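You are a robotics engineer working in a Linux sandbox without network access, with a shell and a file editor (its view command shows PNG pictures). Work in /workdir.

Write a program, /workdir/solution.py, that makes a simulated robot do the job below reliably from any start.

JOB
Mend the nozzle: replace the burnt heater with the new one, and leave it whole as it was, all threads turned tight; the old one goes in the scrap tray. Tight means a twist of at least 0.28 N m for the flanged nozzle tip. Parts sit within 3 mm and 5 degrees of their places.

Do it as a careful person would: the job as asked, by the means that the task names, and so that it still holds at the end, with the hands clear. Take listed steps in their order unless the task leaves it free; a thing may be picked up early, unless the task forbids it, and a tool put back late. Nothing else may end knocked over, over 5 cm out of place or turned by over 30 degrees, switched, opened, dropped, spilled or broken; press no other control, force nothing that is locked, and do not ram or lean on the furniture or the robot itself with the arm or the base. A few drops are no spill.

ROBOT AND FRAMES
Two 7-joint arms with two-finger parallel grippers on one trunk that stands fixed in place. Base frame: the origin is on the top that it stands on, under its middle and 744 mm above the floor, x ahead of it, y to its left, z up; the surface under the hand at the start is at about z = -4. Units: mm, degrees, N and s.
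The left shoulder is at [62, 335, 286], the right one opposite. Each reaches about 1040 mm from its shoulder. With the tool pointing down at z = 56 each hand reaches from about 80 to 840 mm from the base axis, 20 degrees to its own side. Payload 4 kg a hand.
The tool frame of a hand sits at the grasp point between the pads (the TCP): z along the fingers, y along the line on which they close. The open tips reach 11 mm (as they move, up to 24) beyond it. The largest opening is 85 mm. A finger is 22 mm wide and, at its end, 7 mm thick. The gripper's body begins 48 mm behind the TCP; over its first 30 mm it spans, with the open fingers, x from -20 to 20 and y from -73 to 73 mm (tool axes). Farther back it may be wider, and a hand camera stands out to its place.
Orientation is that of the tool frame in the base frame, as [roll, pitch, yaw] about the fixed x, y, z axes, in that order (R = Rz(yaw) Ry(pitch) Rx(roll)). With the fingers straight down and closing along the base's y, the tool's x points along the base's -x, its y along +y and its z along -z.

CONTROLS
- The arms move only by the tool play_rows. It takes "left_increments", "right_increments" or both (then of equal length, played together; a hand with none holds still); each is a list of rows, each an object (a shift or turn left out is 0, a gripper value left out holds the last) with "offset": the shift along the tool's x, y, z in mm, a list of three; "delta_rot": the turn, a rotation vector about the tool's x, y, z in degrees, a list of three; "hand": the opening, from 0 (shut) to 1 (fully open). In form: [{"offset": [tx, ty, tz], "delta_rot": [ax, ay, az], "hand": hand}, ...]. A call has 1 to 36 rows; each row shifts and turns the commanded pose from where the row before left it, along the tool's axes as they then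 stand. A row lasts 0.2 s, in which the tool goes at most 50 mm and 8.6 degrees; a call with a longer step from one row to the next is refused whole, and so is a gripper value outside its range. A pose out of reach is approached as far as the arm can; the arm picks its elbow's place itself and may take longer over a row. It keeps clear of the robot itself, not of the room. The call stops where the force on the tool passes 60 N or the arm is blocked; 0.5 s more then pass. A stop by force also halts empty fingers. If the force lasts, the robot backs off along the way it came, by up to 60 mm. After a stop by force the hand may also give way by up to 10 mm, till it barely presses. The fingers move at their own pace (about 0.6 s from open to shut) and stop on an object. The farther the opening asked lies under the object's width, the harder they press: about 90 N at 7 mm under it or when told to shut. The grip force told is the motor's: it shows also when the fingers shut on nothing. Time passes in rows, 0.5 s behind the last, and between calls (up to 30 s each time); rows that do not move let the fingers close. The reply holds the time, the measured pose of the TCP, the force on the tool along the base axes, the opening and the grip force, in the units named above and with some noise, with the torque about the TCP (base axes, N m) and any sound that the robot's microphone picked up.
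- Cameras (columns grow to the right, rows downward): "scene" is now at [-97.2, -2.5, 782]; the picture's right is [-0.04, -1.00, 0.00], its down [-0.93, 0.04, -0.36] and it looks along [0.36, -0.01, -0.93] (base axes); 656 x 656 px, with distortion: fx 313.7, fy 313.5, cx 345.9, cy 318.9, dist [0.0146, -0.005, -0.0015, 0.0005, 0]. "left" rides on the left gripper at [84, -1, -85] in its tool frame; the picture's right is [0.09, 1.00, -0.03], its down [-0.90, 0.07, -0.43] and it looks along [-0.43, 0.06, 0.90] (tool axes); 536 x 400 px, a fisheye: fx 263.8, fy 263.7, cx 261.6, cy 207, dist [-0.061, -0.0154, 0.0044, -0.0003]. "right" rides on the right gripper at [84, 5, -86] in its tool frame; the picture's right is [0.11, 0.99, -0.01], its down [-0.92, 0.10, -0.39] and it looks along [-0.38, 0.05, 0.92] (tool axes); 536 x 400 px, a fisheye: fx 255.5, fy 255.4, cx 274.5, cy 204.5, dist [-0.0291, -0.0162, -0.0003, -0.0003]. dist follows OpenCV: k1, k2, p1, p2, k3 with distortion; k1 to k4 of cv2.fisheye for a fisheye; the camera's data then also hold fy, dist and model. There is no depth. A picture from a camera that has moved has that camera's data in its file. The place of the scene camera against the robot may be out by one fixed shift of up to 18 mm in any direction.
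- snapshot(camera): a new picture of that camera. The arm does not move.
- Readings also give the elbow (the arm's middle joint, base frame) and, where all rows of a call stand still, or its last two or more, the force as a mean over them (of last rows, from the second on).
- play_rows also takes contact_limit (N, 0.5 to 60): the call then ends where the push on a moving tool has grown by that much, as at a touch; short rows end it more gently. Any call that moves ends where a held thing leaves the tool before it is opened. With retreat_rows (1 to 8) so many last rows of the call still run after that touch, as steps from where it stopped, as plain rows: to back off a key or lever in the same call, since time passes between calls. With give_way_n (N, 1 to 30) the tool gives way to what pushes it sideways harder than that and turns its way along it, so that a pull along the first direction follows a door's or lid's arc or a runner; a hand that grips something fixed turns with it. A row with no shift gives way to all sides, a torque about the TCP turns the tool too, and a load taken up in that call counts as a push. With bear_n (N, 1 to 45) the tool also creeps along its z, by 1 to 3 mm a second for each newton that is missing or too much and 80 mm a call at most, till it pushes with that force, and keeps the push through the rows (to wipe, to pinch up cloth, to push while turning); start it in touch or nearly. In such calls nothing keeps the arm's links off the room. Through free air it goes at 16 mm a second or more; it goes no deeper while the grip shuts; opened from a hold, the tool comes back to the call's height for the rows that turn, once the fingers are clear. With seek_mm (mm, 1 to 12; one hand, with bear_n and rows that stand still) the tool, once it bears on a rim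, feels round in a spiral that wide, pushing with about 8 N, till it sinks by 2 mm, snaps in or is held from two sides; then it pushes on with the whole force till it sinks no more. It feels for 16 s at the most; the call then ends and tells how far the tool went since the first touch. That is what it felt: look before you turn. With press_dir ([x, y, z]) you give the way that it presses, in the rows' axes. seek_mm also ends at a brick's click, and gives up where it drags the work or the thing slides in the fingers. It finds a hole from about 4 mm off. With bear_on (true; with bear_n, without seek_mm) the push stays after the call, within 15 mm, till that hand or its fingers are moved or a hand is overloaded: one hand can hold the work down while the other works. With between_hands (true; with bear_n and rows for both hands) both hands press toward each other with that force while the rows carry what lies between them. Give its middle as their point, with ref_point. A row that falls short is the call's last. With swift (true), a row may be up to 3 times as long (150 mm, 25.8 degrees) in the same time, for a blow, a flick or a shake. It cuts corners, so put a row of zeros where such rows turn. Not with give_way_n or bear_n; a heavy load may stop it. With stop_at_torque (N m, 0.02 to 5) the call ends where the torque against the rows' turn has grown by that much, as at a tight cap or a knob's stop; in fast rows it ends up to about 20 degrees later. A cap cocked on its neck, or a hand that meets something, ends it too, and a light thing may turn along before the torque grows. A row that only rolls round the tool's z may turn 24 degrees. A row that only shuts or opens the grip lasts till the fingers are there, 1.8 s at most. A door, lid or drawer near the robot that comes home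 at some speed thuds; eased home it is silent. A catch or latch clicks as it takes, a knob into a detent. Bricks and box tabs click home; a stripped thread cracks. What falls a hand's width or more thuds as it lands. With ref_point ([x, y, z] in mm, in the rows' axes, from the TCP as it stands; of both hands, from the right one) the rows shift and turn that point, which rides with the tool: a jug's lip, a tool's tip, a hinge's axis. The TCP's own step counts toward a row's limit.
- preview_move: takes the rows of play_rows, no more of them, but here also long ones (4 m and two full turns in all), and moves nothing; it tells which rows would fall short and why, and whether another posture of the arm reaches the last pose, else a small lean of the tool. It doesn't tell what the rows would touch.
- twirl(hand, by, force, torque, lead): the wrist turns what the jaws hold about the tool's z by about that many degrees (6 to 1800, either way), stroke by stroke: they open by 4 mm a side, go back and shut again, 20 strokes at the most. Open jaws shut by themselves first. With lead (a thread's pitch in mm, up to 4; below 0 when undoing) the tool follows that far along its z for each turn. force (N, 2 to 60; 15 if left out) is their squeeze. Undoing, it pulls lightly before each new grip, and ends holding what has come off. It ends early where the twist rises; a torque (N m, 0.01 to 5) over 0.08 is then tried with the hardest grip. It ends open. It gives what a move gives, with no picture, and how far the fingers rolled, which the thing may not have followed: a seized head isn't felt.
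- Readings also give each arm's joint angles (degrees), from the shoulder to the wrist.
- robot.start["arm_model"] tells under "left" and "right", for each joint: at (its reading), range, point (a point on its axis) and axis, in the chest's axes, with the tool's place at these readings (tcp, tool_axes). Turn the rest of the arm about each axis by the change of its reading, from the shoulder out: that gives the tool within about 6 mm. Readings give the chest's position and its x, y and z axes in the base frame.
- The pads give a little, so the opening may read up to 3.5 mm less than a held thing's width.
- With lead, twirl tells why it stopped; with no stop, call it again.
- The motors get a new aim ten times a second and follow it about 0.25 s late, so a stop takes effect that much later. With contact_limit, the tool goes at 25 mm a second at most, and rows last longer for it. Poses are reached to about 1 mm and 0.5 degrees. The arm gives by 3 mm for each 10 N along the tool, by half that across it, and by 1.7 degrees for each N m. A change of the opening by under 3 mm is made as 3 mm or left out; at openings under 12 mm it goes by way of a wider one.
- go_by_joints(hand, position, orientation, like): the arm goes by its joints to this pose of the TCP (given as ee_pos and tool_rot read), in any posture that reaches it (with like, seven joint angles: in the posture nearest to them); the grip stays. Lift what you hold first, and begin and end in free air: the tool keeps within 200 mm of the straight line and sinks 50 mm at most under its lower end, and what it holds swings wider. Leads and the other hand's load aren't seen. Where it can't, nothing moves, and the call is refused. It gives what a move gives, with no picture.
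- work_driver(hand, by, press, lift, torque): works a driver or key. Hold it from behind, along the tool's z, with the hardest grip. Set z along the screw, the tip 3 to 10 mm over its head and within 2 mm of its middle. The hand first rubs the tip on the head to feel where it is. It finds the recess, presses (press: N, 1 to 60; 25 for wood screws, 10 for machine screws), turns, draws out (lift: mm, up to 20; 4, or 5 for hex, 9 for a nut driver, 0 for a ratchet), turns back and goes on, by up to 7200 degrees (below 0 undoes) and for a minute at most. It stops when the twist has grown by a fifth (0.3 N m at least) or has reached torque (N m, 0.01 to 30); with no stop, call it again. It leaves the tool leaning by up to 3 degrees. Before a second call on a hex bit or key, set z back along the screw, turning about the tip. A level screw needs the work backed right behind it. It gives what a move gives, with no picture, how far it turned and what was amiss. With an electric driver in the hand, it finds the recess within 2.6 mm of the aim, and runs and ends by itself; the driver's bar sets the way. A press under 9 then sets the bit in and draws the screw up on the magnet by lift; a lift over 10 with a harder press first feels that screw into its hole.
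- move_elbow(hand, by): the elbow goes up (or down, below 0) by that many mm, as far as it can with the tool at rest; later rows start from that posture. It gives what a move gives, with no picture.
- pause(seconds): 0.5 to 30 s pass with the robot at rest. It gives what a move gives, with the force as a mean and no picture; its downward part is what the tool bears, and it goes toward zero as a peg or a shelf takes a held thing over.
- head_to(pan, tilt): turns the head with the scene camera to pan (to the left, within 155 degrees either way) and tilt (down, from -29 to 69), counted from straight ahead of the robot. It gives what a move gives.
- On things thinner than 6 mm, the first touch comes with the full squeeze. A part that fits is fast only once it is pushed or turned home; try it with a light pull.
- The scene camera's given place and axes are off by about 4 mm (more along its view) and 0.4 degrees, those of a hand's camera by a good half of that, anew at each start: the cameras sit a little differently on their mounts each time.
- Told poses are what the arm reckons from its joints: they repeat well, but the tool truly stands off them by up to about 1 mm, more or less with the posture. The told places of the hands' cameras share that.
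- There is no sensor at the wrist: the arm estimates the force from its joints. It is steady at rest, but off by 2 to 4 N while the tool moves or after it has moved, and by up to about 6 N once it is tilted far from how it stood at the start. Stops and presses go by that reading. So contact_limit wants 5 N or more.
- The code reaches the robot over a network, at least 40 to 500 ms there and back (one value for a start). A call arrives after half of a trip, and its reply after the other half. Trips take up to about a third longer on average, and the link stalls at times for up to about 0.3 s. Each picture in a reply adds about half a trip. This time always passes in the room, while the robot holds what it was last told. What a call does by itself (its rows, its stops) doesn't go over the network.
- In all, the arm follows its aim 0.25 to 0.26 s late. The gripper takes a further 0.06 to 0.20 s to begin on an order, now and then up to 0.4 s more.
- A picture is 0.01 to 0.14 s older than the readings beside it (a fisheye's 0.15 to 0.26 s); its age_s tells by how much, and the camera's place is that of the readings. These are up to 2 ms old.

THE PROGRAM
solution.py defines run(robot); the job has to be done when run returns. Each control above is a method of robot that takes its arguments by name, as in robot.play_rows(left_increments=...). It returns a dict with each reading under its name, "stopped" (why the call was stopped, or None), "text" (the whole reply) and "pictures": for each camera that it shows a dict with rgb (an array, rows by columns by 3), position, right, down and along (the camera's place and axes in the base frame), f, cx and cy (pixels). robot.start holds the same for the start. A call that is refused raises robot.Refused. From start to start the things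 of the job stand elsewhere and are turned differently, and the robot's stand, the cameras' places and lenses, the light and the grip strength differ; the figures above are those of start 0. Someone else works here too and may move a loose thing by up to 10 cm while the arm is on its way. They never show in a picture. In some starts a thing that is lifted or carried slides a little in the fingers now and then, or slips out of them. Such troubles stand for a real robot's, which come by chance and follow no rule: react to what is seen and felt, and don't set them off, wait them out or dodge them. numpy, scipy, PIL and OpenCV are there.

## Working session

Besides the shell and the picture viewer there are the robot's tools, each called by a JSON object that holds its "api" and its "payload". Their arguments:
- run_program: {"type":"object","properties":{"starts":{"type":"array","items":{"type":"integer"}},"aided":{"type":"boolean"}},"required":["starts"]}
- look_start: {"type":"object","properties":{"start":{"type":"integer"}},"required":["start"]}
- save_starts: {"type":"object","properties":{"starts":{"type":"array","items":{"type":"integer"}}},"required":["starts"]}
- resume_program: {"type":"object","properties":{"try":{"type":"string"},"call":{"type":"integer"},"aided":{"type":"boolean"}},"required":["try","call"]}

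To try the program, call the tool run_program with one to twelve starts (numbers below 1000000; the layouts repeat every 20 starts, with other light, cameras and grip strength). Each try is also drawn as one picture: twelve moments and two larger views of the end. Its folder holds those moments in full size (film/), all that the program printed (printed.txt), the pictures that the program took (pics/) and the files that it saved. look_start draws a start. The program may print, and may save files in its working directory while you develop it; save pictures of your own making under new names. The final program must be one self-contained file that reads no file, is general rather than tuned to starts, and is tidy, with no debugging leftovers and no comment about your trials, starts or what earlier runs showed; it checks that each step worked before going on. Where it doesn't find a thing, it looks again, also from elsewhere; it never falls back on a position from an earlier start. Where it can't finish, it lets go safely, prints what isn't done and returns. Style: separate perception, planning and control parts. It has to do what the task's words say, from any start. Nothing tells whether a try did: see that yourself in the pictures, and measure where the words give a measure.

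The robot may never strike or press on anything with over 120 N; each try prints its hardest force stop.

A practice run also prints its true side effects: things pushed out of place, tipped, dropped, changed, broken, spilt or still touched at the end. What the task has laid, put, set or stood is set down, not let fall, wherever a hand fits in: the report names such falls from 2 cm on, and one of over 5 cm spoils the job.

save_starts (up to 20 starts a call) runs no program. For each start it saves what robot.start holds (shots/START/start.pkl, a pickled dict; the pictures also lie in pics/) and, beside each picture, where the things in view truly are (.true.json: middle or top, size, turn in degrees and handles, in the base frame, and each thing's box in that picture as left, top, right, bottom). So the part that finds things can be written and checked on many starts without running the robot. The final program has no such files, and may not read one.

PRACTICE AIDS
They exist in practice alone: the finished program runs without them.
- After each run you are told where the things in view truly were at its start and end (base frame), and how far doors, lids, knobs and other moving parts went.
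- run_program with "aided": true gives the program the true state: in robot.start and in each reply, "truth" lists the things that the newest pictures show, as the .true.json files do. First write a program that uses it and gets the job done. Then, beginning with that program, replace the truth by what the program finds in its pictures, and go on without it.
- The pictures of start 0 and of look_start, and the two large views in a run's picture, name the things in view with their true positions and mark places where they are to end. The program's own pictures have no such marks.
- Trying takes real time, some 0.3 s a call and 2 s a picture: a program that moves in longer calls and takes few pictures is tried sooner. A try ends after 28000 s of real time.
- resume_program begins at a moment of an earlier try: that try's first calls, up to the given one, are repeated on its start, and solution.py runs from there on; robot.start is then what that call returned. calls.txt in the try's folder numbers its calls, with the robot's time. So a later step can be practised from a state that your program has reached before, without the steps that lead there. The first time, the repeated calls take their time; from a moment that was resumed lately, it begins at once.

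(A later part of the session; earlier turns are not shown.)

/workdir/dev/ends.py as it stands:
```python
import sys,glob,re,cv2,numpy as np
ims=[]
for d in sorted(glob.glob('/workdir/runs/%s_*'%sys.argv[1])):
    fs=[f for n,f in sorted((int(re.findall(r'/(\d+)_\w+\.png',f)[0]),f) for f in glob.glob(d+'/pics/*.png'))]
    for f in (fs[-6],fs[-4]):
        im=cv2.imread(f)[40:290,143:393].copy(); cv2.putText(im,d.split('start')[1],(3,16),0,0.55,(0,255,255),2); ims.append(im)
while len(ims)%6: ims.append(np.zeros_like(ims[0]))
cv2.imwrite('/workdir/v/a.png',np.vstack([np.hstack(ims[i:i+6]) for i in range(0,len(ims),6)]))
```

View /workdir/v/a.png

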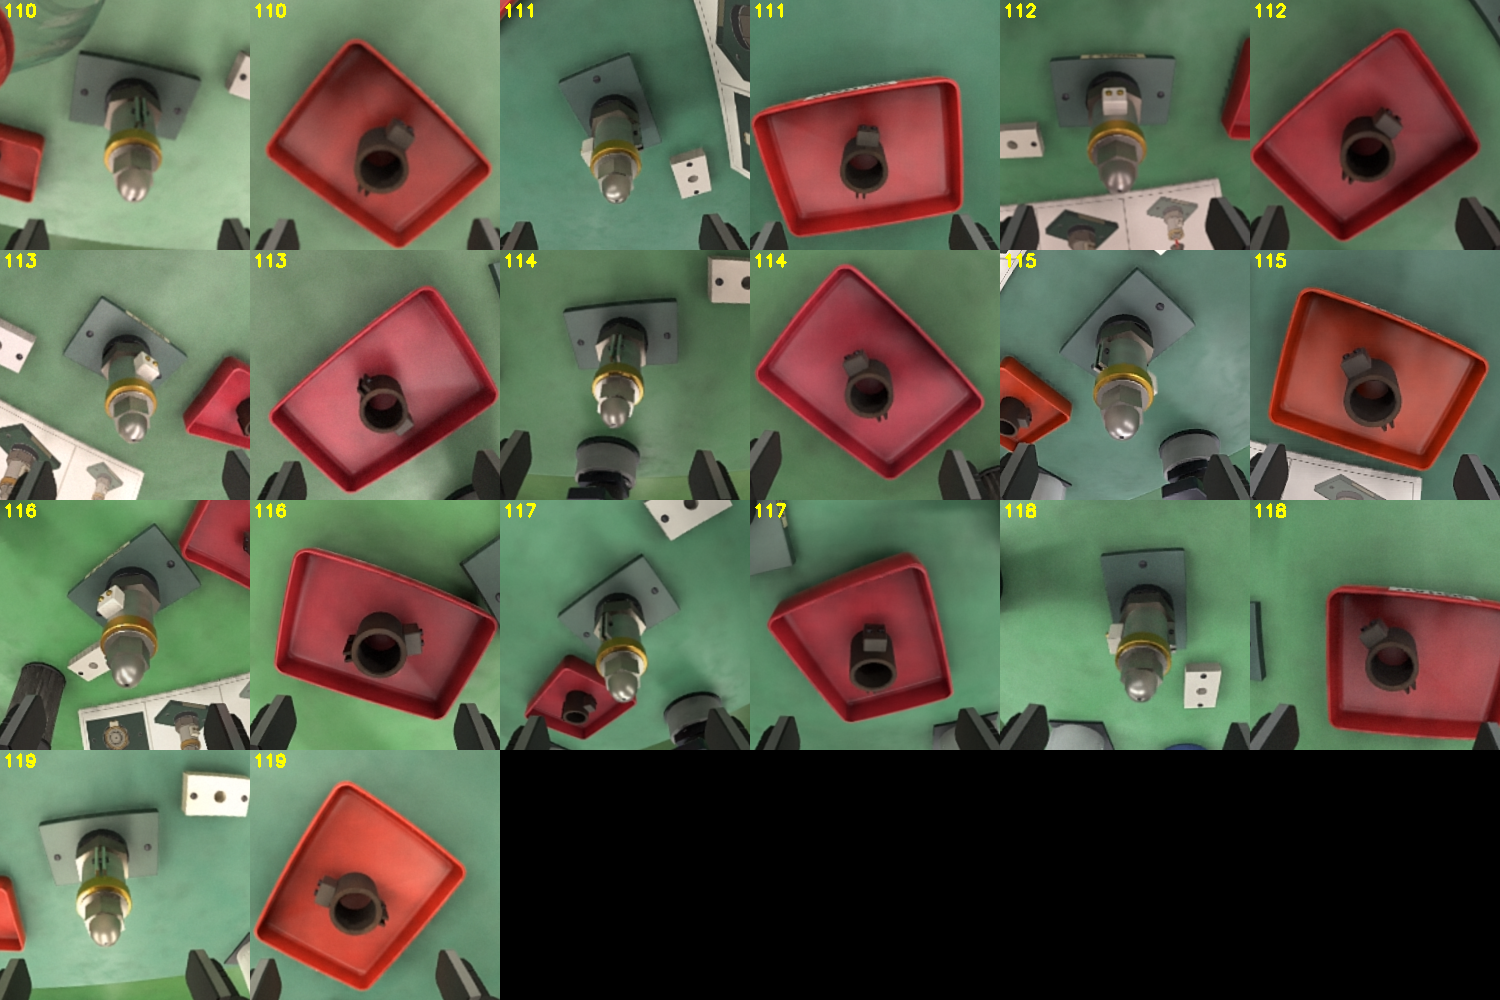

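{"api": "run_program", "payload": {"starts": [2040,3142,4243,5346,6447,7548,8650,9751,10853,11955,13057,14158], "aided": false}}

```text
start 2040: the program ran to its end; ended at 1036 s after 619 calls; force stops 0; side effects: none; picture: runs/026_start2040/film.png
truly, at the start (base frame, mm): new heater middle [2.0, -138.0, 16.0], turned -20.0 degrees; retaining collar middle [210.0, -49.0, 85.0], turned -85.0 degrees; flanged nozzle tip middle [210.0, -49.0, 104.0], turned 79.0 degrees; burnt heater middle [208.0, -49.0, 59.0], turned -85.0 degrees; scrap tray top [199.0, 145.0, 0.0], turned -87.0 degrees; leaflet middle [518.0, -66.0, 137.0], turned -74.0 degrees; scrap tray middle [199.0, 145.0, 11.0], turned -87.0 degrees
truly, at the end (base frame, mm): new heater middle [208.0, -50.0, 59.0], turned -86.0 degrees; retaining collar middle [210.0, -49.0, 85.0], turned -85.0 degrees; flanged nozzle tip middle [210.0, -49.0, 103.0], turned 149.0 degrees; burnt heater middle [198.0, 143.0, 20.0], turned -25.0 degrees; scrap tray top [199.0, 145.0, 0.0], turned -87.0 degrees; scrap tray middle [199.0, 145.0, 11.0], turned -87.0 degrees; leaflet middle [518.0, -66.0, 137.0], turned -74.0 degrees
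The nozzle is mended.

start 3142: the program ran to its end; ended at 836 s after 568 calls; force stops 0; side effects: none; picture: runs/026_start3142/film.png
truly, at the start (base frame, mm): new heater middle [152.0, -161.0, 14.0], turned -5.0 degrees; retaining collar middle [186.0, -19.0, 83.0], turned -80.0 degrees; flanged nozzle tip middle [186.0, -19.0, 101.0], turned 82.0 degrees; burnt heater middle [183.0, -20.0, 57.0], turned -80.0 degrees; scrap tray top [176.0, 140.0, -2.0], turned -79.0 degrees; leaflet middle [452.0, -41.0, 125.0], turned -83.0 degrees; steel flask middle [542.0, 310.0, 114.0], turned 52.0 degrees; mould cleaner spray middle [324.0, -440.0, 129.0], turned 48.0 degrees; clogged filter cartridge middle [601.0, -411.0, 59.0], turned 100.0 degrees; scrap tray middle [176.0, 140.0, 8.0], turned -79.0 degrees
truly, at the end (base frame, mm): new heater middle [184.0, -20.0, 57.0], turned -80.0 degrees; retaining collar middle [186.0, -20.0, 83.0], turned -79.0 degrees; flanged nozzle tip middle [186.0, -19.0, 101.0], turned -81.0 degrees; burnt heater middle [175.0, 140.0, 17.0], turned -100.0 degrees; scrap tray top [176.0, 140.0, -2.0], turned -79.0 degrees; scrap tray middle [176.0, 140.0, 8.0], turned -79.0 degrees; leaflet middle [452.0, -41.0, 125.0], turned -83.0 degrees; steel flask middle [542.0, 310.0, 114.0], turned 52.0 degrees; mould cleaner spray middle [324.0, -440.0, 129.0], turned 48.0 degrees
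The nozzle is mended.

start 4243: the program ran to its end; ended at 887 s after 594 calls; force stops 0; side effects: none; picture: runs/026_start4243/film.png
truly, at the start (base frame, mm): new heater middle [216.0, -213.0, 14.0], turned 168.0 degrees; retaining collar middle [233.0, -94.0, 85.0], turned -82.0 degrees; flanged nozzle tip middle [233.0, -94.0, 103.0], turned -82.0 degrees; burnt heater middle [230.0, -94.0, 58.0], turned -82.0 degrees; scrap tray top [189.0, 70.0, -3.0], turned -78.0 degrees; leaflet middle [513.0, -38.0, 134.0], turned -97.0 degrees; oil can middle [391.0, -447.0, 86.0], turned -120.0 degrees; masterbatch jar middle [524.0, 321.0, 66.0], turned 137.0 degrees
truly, at the end (base frame, mm): new heater middle [230.0, -95.0, 58.0], turned -82.0 degrees; retaining collar middle [233.0, -94.0, 85.0], turned -83.0 degrees; flanged nozzle tip middle [233.0, -94.0, 103.0], turned -68.0 degrees; burnt heater middle [187.0, 70.0, 18.0], turned -82.0 degrees; scrap tray top [189.0, 70.0, -3.0], turned -78.0 degrees; scrap tray middle [189.0, 70.0, 8.0], turned -78.0 degrees; leaflet middle [513.0, -38.0, 134.0], turned -97.0 degrees
The nozzle is mended.

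start 5346: the program ran to its end; ended at 1121 s after 671 calls; force stops 0; side effects: none; picture: runs/026_start5346/film.png
truly, at the start (base frame, mm): new heater middle [179.0, -239.0, 18.0], turned 178.0 degrees; retaining collar middle [246.0, -2.0, 85.0], turned -100.0 degrees; flanged nozzle tip middle [246.0, -2.0, 103.0], turned 7.0 degrees; burnt heater middle [244.0, -2.0, 60.0], turned -100.0 degrees; scrap tray top [217.0, 259.0, 3.0], turned -127.0 degrees; leaflet middle [454.0, -108.0, 133.0], turned -108.0 degrees; scrap tray middle [217.0, 259.0, 15.0], turned -127.0 degrees; mould cleaner spray middle [549.0, -495.0, 134.0], turned 4.0 degrees
truly, at the end (base frame, mm): new heater middle [244.0, -2.0, 60.0], turned -100.0 degrees; retaining collar middle [246.0, -2.0, 85.0], turned -100.0 degrees; flanged nozzle tip middle [246.0, -2.0, 103.0], turned -149.0 degrees; burnt heater middle [216.0, 257.0, 21.0], turned -139.0 degrees; scrap tray top [217.0, 259.0, 3.0], turned -127.0 degrees; scrap tray middle [217.0, 259.0, 15.0], turned -127.0 degrees
The burnt heater: it slipped out of the fingers; trying again.
The nozzle is mended.

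start 6447: the program ran to its end; ended at 830 s after 559 calls; force stops 0; side effects: none; picture: runs/026_start6447/film.png
truly, at the start (base frame, mm): new heater middle [81.0, -154.0, 17.0], turned -129.0 degrees; retaining collar middle [241.0, 26.0, 86.0], turned -96.0 degrees; flanged nozzle tip middle [241.0, 26.0, 104.0], turned -96.0 degrees; burnt heater middle [238.0, 26.0, 60.0], turned -96.0 degrees; scrap tray top [256.0, 197.0, 1.0], turned -94.0 degrees; leaflet middle [480.0, -47.0, 121.0], turned -104.0 degrees; dusty filter cartridge middle [532.0, 314.0, 62.0], turned 34.0 degrees; scrap tray middle [256.0, 197.0, 12.0], turned -94.0 degrees; masterbatch jar middle [220.0, 462.0, 70.0], turned -162.0 degrees; oil can middle [473.0, -412.0, 90.0], turned 141.0 degrees
truly, at the end (base frame, mm): new heater middle [239.0, 26.0, 60.0], turned -97.0 degrees; retaining collar middle [241.0, 25.0, 86.0], turned -97.0 degrees; flanged nozzle tip middle [241.0, 26.0, 104.0], turned -102.0 degrees; burnt heater middle [256.0, 195.0, 21.0], turned -16.0 degrees; scrap tray top [256.0, 197.0, 1.0], turned -94.0 degrees; scrap tray middle [256.0, 197.0, 12.0], turned -94.0 degrees; masterbatch jar middle [220.0, 462.0, 70.0], turned -162.0 degrees; dusty filter cartridge middle [532.0, 314.0, 62.0], turned 34.0 degrees; leaflet middle [480.0, -47.0, 121.0], turned -104.0 degrees
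The nozzle is mended.

start 7548: the program ran to its end; ended at 899 s after 558 calls; force stops 0; side effects: none; picture: runs/026_start7548/film.png
truly, at the start (base frame, mm): new heater middle [74.0, -182.0, 16.0], turned -29.0 degrees; retaining collar middle [234.0, -33.0, 85.0], turned -80.0 degrees; flanged nozzle tip middle [234.0, -33.0, 104.0], turned 164.0 degrees; burnt heater middle [231.0, -33.0, 59.0], turned -80.0 degrees; scrap tray top [221.0, 235.0, 1.0], turned -93.0 degrees; leaflet middle [487.0, 72.0, 132.0], turned -77.0 degrees; steel flask middle [537.0, 447.0, 117.0], turned 113.0 degrees; scrap tray middle [221.0, 235.0, 12.0], turned -93.0 degrees
truly, at the end (base frame, mm): new heater middle [231.0, -33.0, 59.0], turned -80.0 degrees; retaining collar middle [234.0, -33.0, 85.0], turned -80.0 degrees; flanged nozzle tip middle [234.0, -33.0, 102.0], turned -51.0 degrees; burnt heater middle [228.0, 206.0, 20.0], turned 41.0 degrees; scrap tray top [221.0, 235.0, 1.0], turned -93.0 degrees; scrap tray middle [221.0, 235.0, 12.0], turned -93.0 degrees; leaflet middle [487.0, 72.0, 132.0], turned -77.0 degrees; steel flask middle [537.0, 447.0, 117.0], turned 113.0 degrees
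The nozzle is mended.

start 8650: the program ran to its end; ended at 1031 s after 554 calls; force stops 0; side effects: none; picture: runs/026_start8650/film.png
truly, at the start (base frame, mm): new heater middle [520.0, -6.0, 18.0], turned -76.0 degrees; retaining collar middle [452.0, -107.0, 87.0], turned -4.0 degrees; flanged nozzle tip middle [452.0, -107.0, 105.0], turned -4.0 degrees; burnt heater middle [451.0, -110.0, 61.0], turned -4.0 degrees; scrap tray top [275.0, -213.0, 1.0], turned -12.0 degrees; leaflet middle [469.0, 224.0, 124.0], turned 8.0 degrees; scrap tray middle [275.0, -213.0, 12.0], turned -12.0 degrees
truly, at the end (base frame, mm): new heater middle [452.0, -110.0, 61.0], turned -5.0 degrees; retaining collar middle [452.0, -107.0, 87.0], turned -5.0 degrees; flanged nozzle tip middle [452.0, -107.0, 105.0], turned -105.0 degrees; burnt heater middle [274.0, -215.0, 21.0], turned -4.0 degrees; scrap tray top [275.0, -213.0, 2.0], turned -12.0 degrees; scrap tray middle [275.0, -213.0, 12.0], turned -12.0 degrees
The nozzle is mended.

start 9751: the program ran to its end; ended at 974 s after 676 calls; force stops 0; side effects: none; picture: runs/026_start9751/film.png
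truly, at the start (base frame, mm): new heater middle [510.0, 252.0, 13.0], turned 124.0 degrees; retaining collar middle [382.0, 51.0, 78.0], turned 100.0 degrees; flanged nozzle tip middle [382.0, 51.0, 95.0], turned -125.0 degrees; burnt heater middle [384.0, 52.0, 53.0], turned 100.0 degrees; scrap tray top [483.0, -154.0, -1.0], turned 118.0 degrees; scrap tray middle [483.0, -154.0, 10.0], turned 118.0 degrees; leaflet middle [196.0, -50.0, 121.0], turned 103.0 degrees; dusty filter cartridge middle [461.0, -468.0, 59.0], turned -89.0 degrees
truly, at the end (base frame, mm): new heater middle [384.0, 52.0, 53.0], turned 100.0 degrees; retaining collar middle [382.0, 52.0, 78.0], turned 164.0 degrees; flanged nozzle tip middle [382.0, 51.0, 94.0], turned 132.0 degrees; burnt heater middle [486.0, -153.0, 17.0], turned 100.0 degrees; scrap tray top [483.0, -154.0, -1.0], turned 118.0 degrees; scrap tray middle [483.0, -154.0, 10.0], turned 118.0 degrees; leaflet middle [196.0, -50.0, 121.0], turned 103.0 degrees; dusty filter cartridge middle [461.0, -468.0, 59.0], turned -89.0 degrees
The retaining collar: it slipped out of the fingers; trying again.
The new heater: it is no longer where it was; trying again.
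The nozzle is mended.

start 10853: the program ran to its end; ended at 971 s after 678 calls; force stops 0; side effects: none; picture: runs/026_start10853/film.png
truly, at the start (base frame, mm): new heater middle [81.0, -134.0, 11.0], turned 80.0 degrees; retaining collar middle [237.0, -138.0, 76.0], turned -90.0 degrees; flanged nozzle tip middle [237.0, -138.0, 93.0], turned -90.0 degrees; burnt heater middle [235.0, -138.0, 52.0], turned -90.0 degrees; scrap tray top [199.0, 49.0, -4.0], turned -75.0 degrees; leaflet middle [485.0, -181.0, 122.0], turned -95.0 degrees; clogged filter cartridge middle [662.0, -483.0, 57.0], turned -41.0 degrees
truly, at the end (base frame, mm): new heater middle [235.0, -138.0, 52.0], turned -89.0 degrees; retaining collar middle [237.0, -139.0, 76.0], turned 9.0 degrees; flanged nozzle tip middle [237.0, -138.0, 93.0], turned 135.0 degrees; burnt heater middle [198.0, 48.0, 15.0], turned -70.0 degrees; scrap tray top [199.0, 49.0, -4.0], turned -75.0 degrees; scrap tray middle [199.0, 49.0, 7.0], turned -75.0 degrees; leaflet middle [485.0, -181.0, 122.0], turned -95.0 degrees
The nozzle is mended.

start 11955: the program ran to its end; ended at 1023 s after 614 calls; force stops 0; side effects: none; picture: runs/026_start11955/film.png
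truly, at the start (base frame, mm): new heater middle [211.0, -289.0, 16.0], turned -47.0 degrees; retaining collar middle [247.0, -38.0, 92.0], turned -79.0 degrees; flanged nozzle tip middle [247.0, -38.0, 113.0], turned -131.0 degrees; burnt heater middle [245.0, -39.0, 64.0], turned -79.0 degrees; scrap tray top [253.0, 168.0, -1.0], turned -87.0 degrees; leaflet middle [467.0, 72.0, 128.0], turned -80.0 degrees; scrap tray middle [253.0, 168.0, 9.0], turned -87.0 degrees
truly, at the end (base frame, mm): new heater middle [245.0, -39.0, 64.0], turned -80.0 degrees; retaining collar middle [247.0, -39.0, 92.0], turned -79.0 degrees; flanged nozzle tip middle [247.0, -38.0, 111.0], turned -112.0 degrees; burnt heater middle [252.0, 165.0, 20.0], turned -41.0 degrees; scrap tray top [253.0, 168.0, -1.0], turned -87.0 degrees; scrap tray middle [253.0, 168.0, 9.0], turned -87.0 degrees; leaflet middle [467.0, 72.0, 128.0], turned -80.0 degrees; masterbatch jar middle [369.0, 453.0, 68.0], turned -146.0 degrees
The nozzle tip: it slipped out of the fingers; trying again.
The nozzle is mended.

start 13057: the program ran to its end; ended at 1033 s after 668 calls; force stops 0; side effects: none; picture: runs/026_start13057/film.png
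truly, at the start (base frame, mm): new heater middle [350.0, -46.0, 15.0], turned 7.0 degrees; retaining collar middle [249.0, -38.0, 84.0], turned -95.0 degrees; flanged nozzle tip middle [249.0, -38.0, 101.0], turned -95.0 degrees; burnt heater middle [247.0, -38.0, 58.0], turned -95.0 degrees; scrap tray top [174.0, 115.0, 0.0], turned -80.0 degrees; leaflet middle [560.0, -29.0, 133.0], turned -86.0 degrees; scrap tray middle [174.0, 115.0, 11.0], turned -80.0 degrees; clogged filter cartridge middle [485.0, -401.0, 61.0], turned 158.0 degrees
truly, at the end (base frame, mm): new heater middle [247.0, -38.0, 58.0], turned -95.0 degrees; retaining collar middle [249.0, -38.0, 84.0], turned -77.0 degrees; flanged nozzle tip middle [249.0, -38.0, 101.0], turned 49.0 degrees; burnt heater middle [176.0, 110.0, 19.0], turned 6.0 degrees; scrap tray top [174.0, 115.0, 0.0], turned -80.0 degrees; scrap tray middle [174.0, 115.0, 11.0], turned -80.0 degrees; leaflet middle [560.0, -29.0, 133.0], turned -86.0 degrees
The nozzle is mended.

start 14158: the program ran to its end; ended at 933 s after 628 calls; force stops 0; side effects: none; picture: runs/026_start14158/film.png
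truly, at the start (base frame, mm): new heater middle [355.0, -222.0, 13.0], turned -56.0 degrees; retaining collar middle [211.0, -66.0, 80.0], turned -91.0 degrees; flanged nozzle tip middle [211.0, -66.0, 98.0], turned -26.0 degrees; burnt heater middle [209.0, -66.0, 55.0], turned -91.0 degrees; scrap tray top [218.0, 140.0, -2.0], turned -90.0 degrees; leaflet middle [498.0, 52.0, 129.0], turned -84.0 degrees; masterbatch jar middle [420.0, -421.0, 67.0], turned -153.0 degrees; masterbatch jar middle [252.0, -405.0, 67.0], turned 140.0 degrees; scrap tray middle [218.0, 140.0, 10.0], turned -90.0 degrees
truly, at the end (base frame, mm): new heater middle [209.0, -67.0, 55.0], turned -91.0 degrees; retaining collar middle [211.0, -67.0, 80.0], turned -91.0 degrees; flanged nozzle tip middle [211.0, -66.0, 98.0], turned 151.0 degrees; burnt heater middle [217.0, 138.0, 17.0], turned -30.0 degrees; scrap tray top [218.0, 140.0, -2.0], turned -90.0 degrees; scrap tray middle [218.0, 140.0, 10.0], turned -90.0 degrees; leaflet middle [498.0, 52.0, 129.0], turned -84.0 degrees; clogged filter cartridge middle [366.0, 396.0, 59.0], turned -57.0 degrees
The nozzle is mended.
```

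```bash
cd /workdir && python dev/ends.py 026 && cp v/a.png v/ends026.png && python - <<'E'
import glob,cv2,numpy as np
from scipy import ndimage
out=[]
for run in ('026_start10853','026_start9751','026_start13057'):
    c=[]
    for f in glob.glob('/workdir/runs/%s/pics/*.png'%run):
        if 'scene' in f: continue
        im=cv2.imread(f); h=cv2.cvtColor(im,cv2.COLOR_BGR2HSV)
        m=(h[...,0]>15)&(h[...,0]<32)&(h[...,1]>110)&(h[...,2]>70); m[:,:190]=0; m[:,350:]=0; m[:90]=0; m[310:]=0
        l,n=ndimage.label(ndimage.binary_dilation(m,iterations=3))
        if n:
            k=np.bincount(l.ravel())[1:].argmax()+1; ys,xs=np.nonzero(l==k); c.append((np.ptp(xs),f,(xs.min()+xs.max())//2,(ys.min()+ys.max())//2))
    for _,f,x,y in sorted(c,reverse=True)[:6]:
        out.append(cv2.resize(cv2.imread(f)[y-58:y+58,x-58:x+58],(240,240),interpolation=cv2.INTER_CUBIC))
cv2.imwrite('/workdir/v/collar026.png',np.vstack([np.hstack(out[i:i+6]) for i in (0,6,12)]))
E
cmp solution.py runs/026_start2040/solution.py && cmp solution.py runs/025_start110/solution.py && echo same; grep -n "open(\|pickle\|truth\|np.load\|imread\|imwrite\|sleep\|^import\|^from\|print(" solution.py; grep -n "#" solution.py | grep -v "====\|----"
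```

```text
same
6:import copy
7:import functools
8:import itertools
9:from collections import namedtuple
11:import cv2
12:import numpy as np
13:from scipy import linalg, ndimage
14:from scipy.spatial import KDTree
15:from scipy.spatial.transform import Rotation
1614:            print(f"Setting the {part.name} aside: {setback}.")
1646:                print(f"The {part.name}: {setback}; trying again.")
1721:                print(f"The {tip.name}: {setback}; trying again.")
1742:            print(f"Out of place: {', '.join(wrong)}; fitting the parts again.")
1773:            print(f"Could not {name}: {setback}; trying again.")
1784:        print("The nozzle is mended.")
1786:        print(f"Stopped: {reason}. Not done: {'; '.join(name for name, _ in steps)}.")
1790:        print(f"The hand could not be lifted clear: {reason}.")
18:# Geometry
233:# Nominal shapes; their common scale is measured at the start. A loose part has its origin
234:# on its axis, near its middle. The heater's terminal block and the plate's front lie toward x.
260:# Perception
866:# Planning
943:# How much wider than a part the fingers open.
946:# `lean` is the turn about the closing line that stands the part up, None if no such turn does.
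947:# An `exact` grasp leaves the part's pose well enough known to thread it onto the barrel.
1174:# Control
```

View /workdir/v/ends026.png

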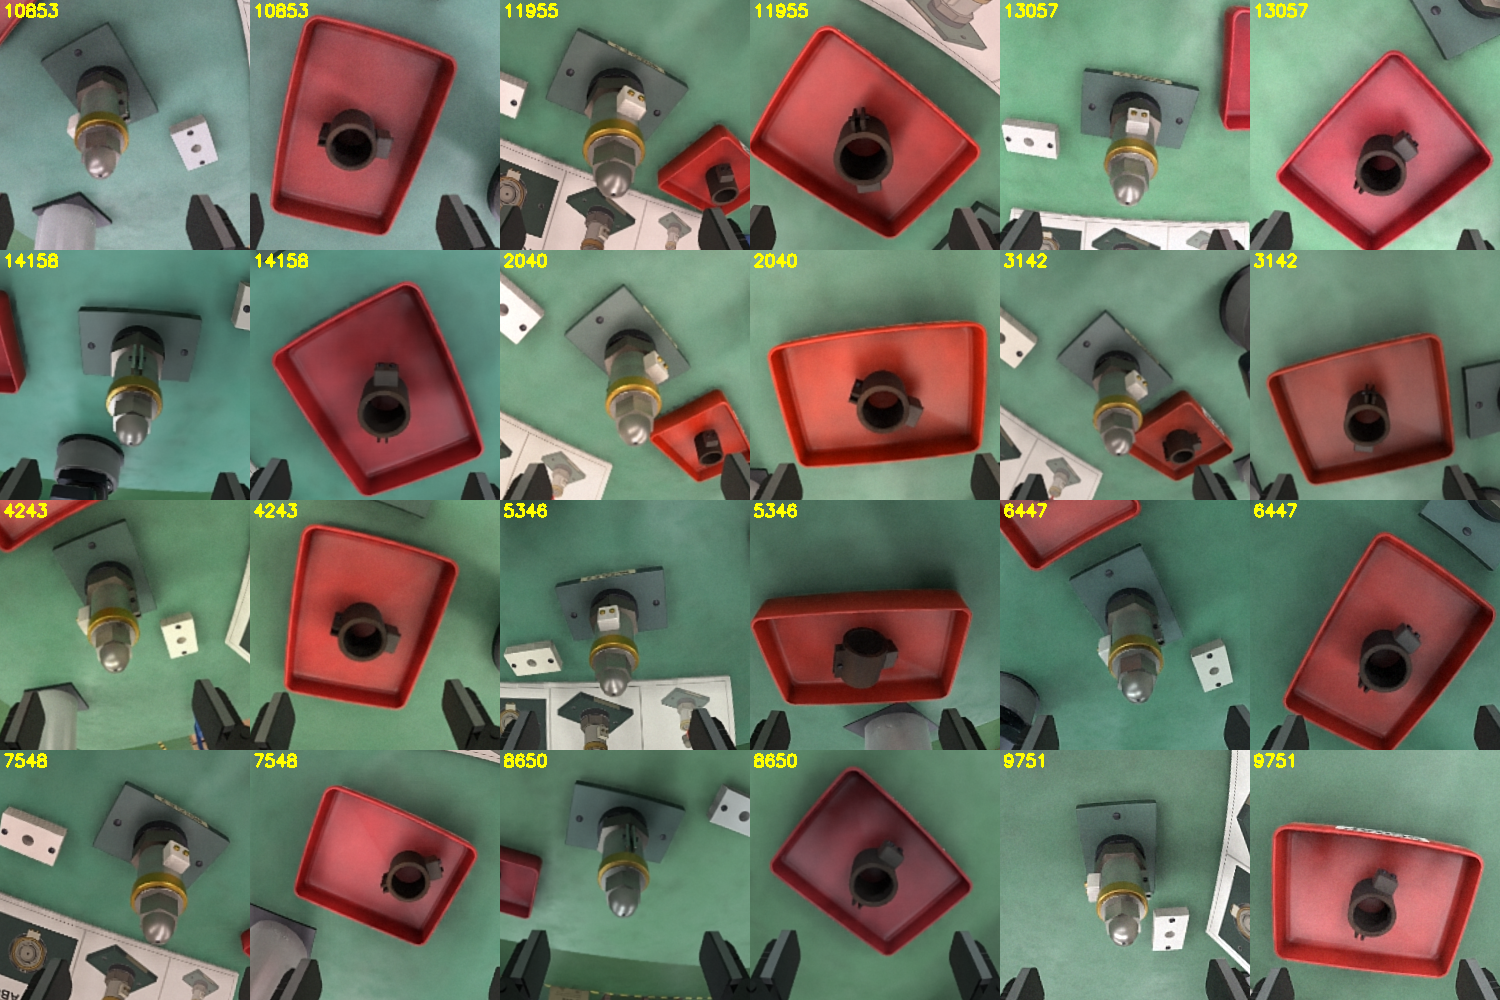

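View /workdir/v/collar026.png

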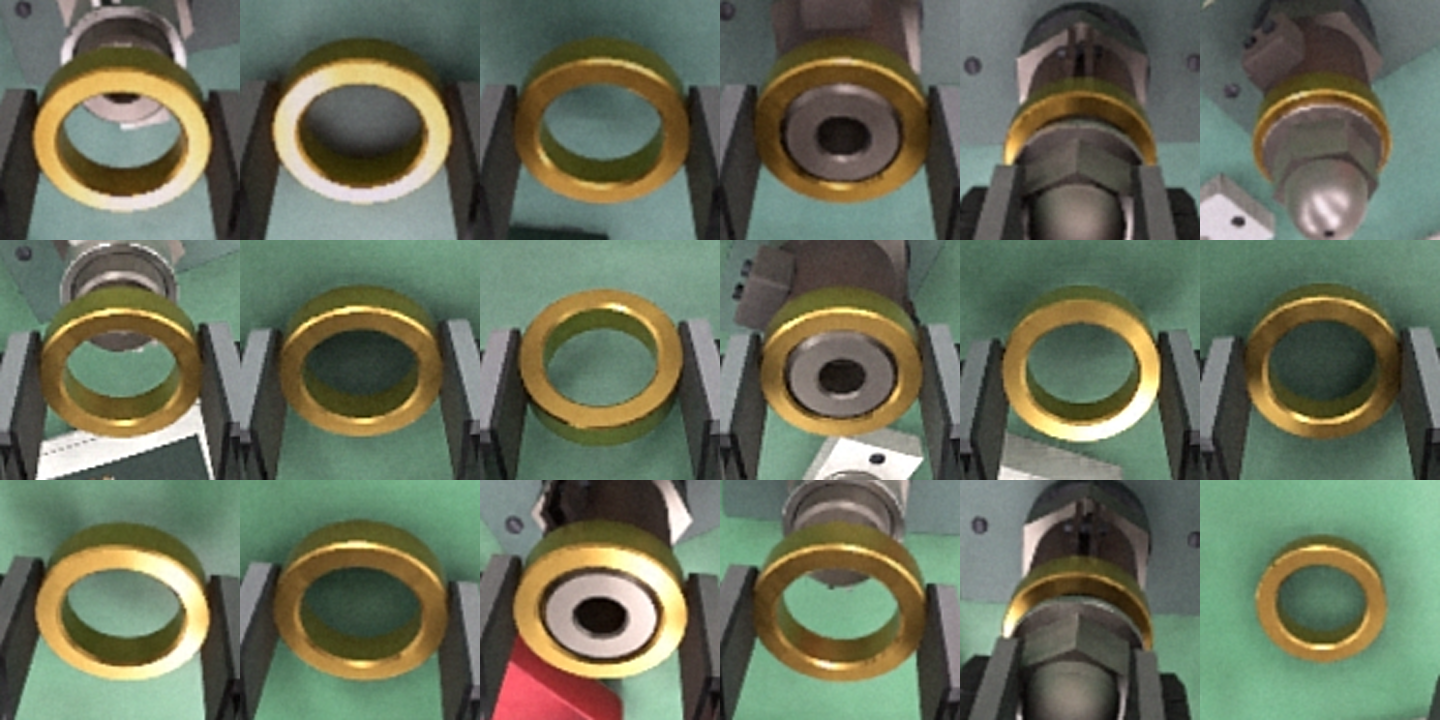

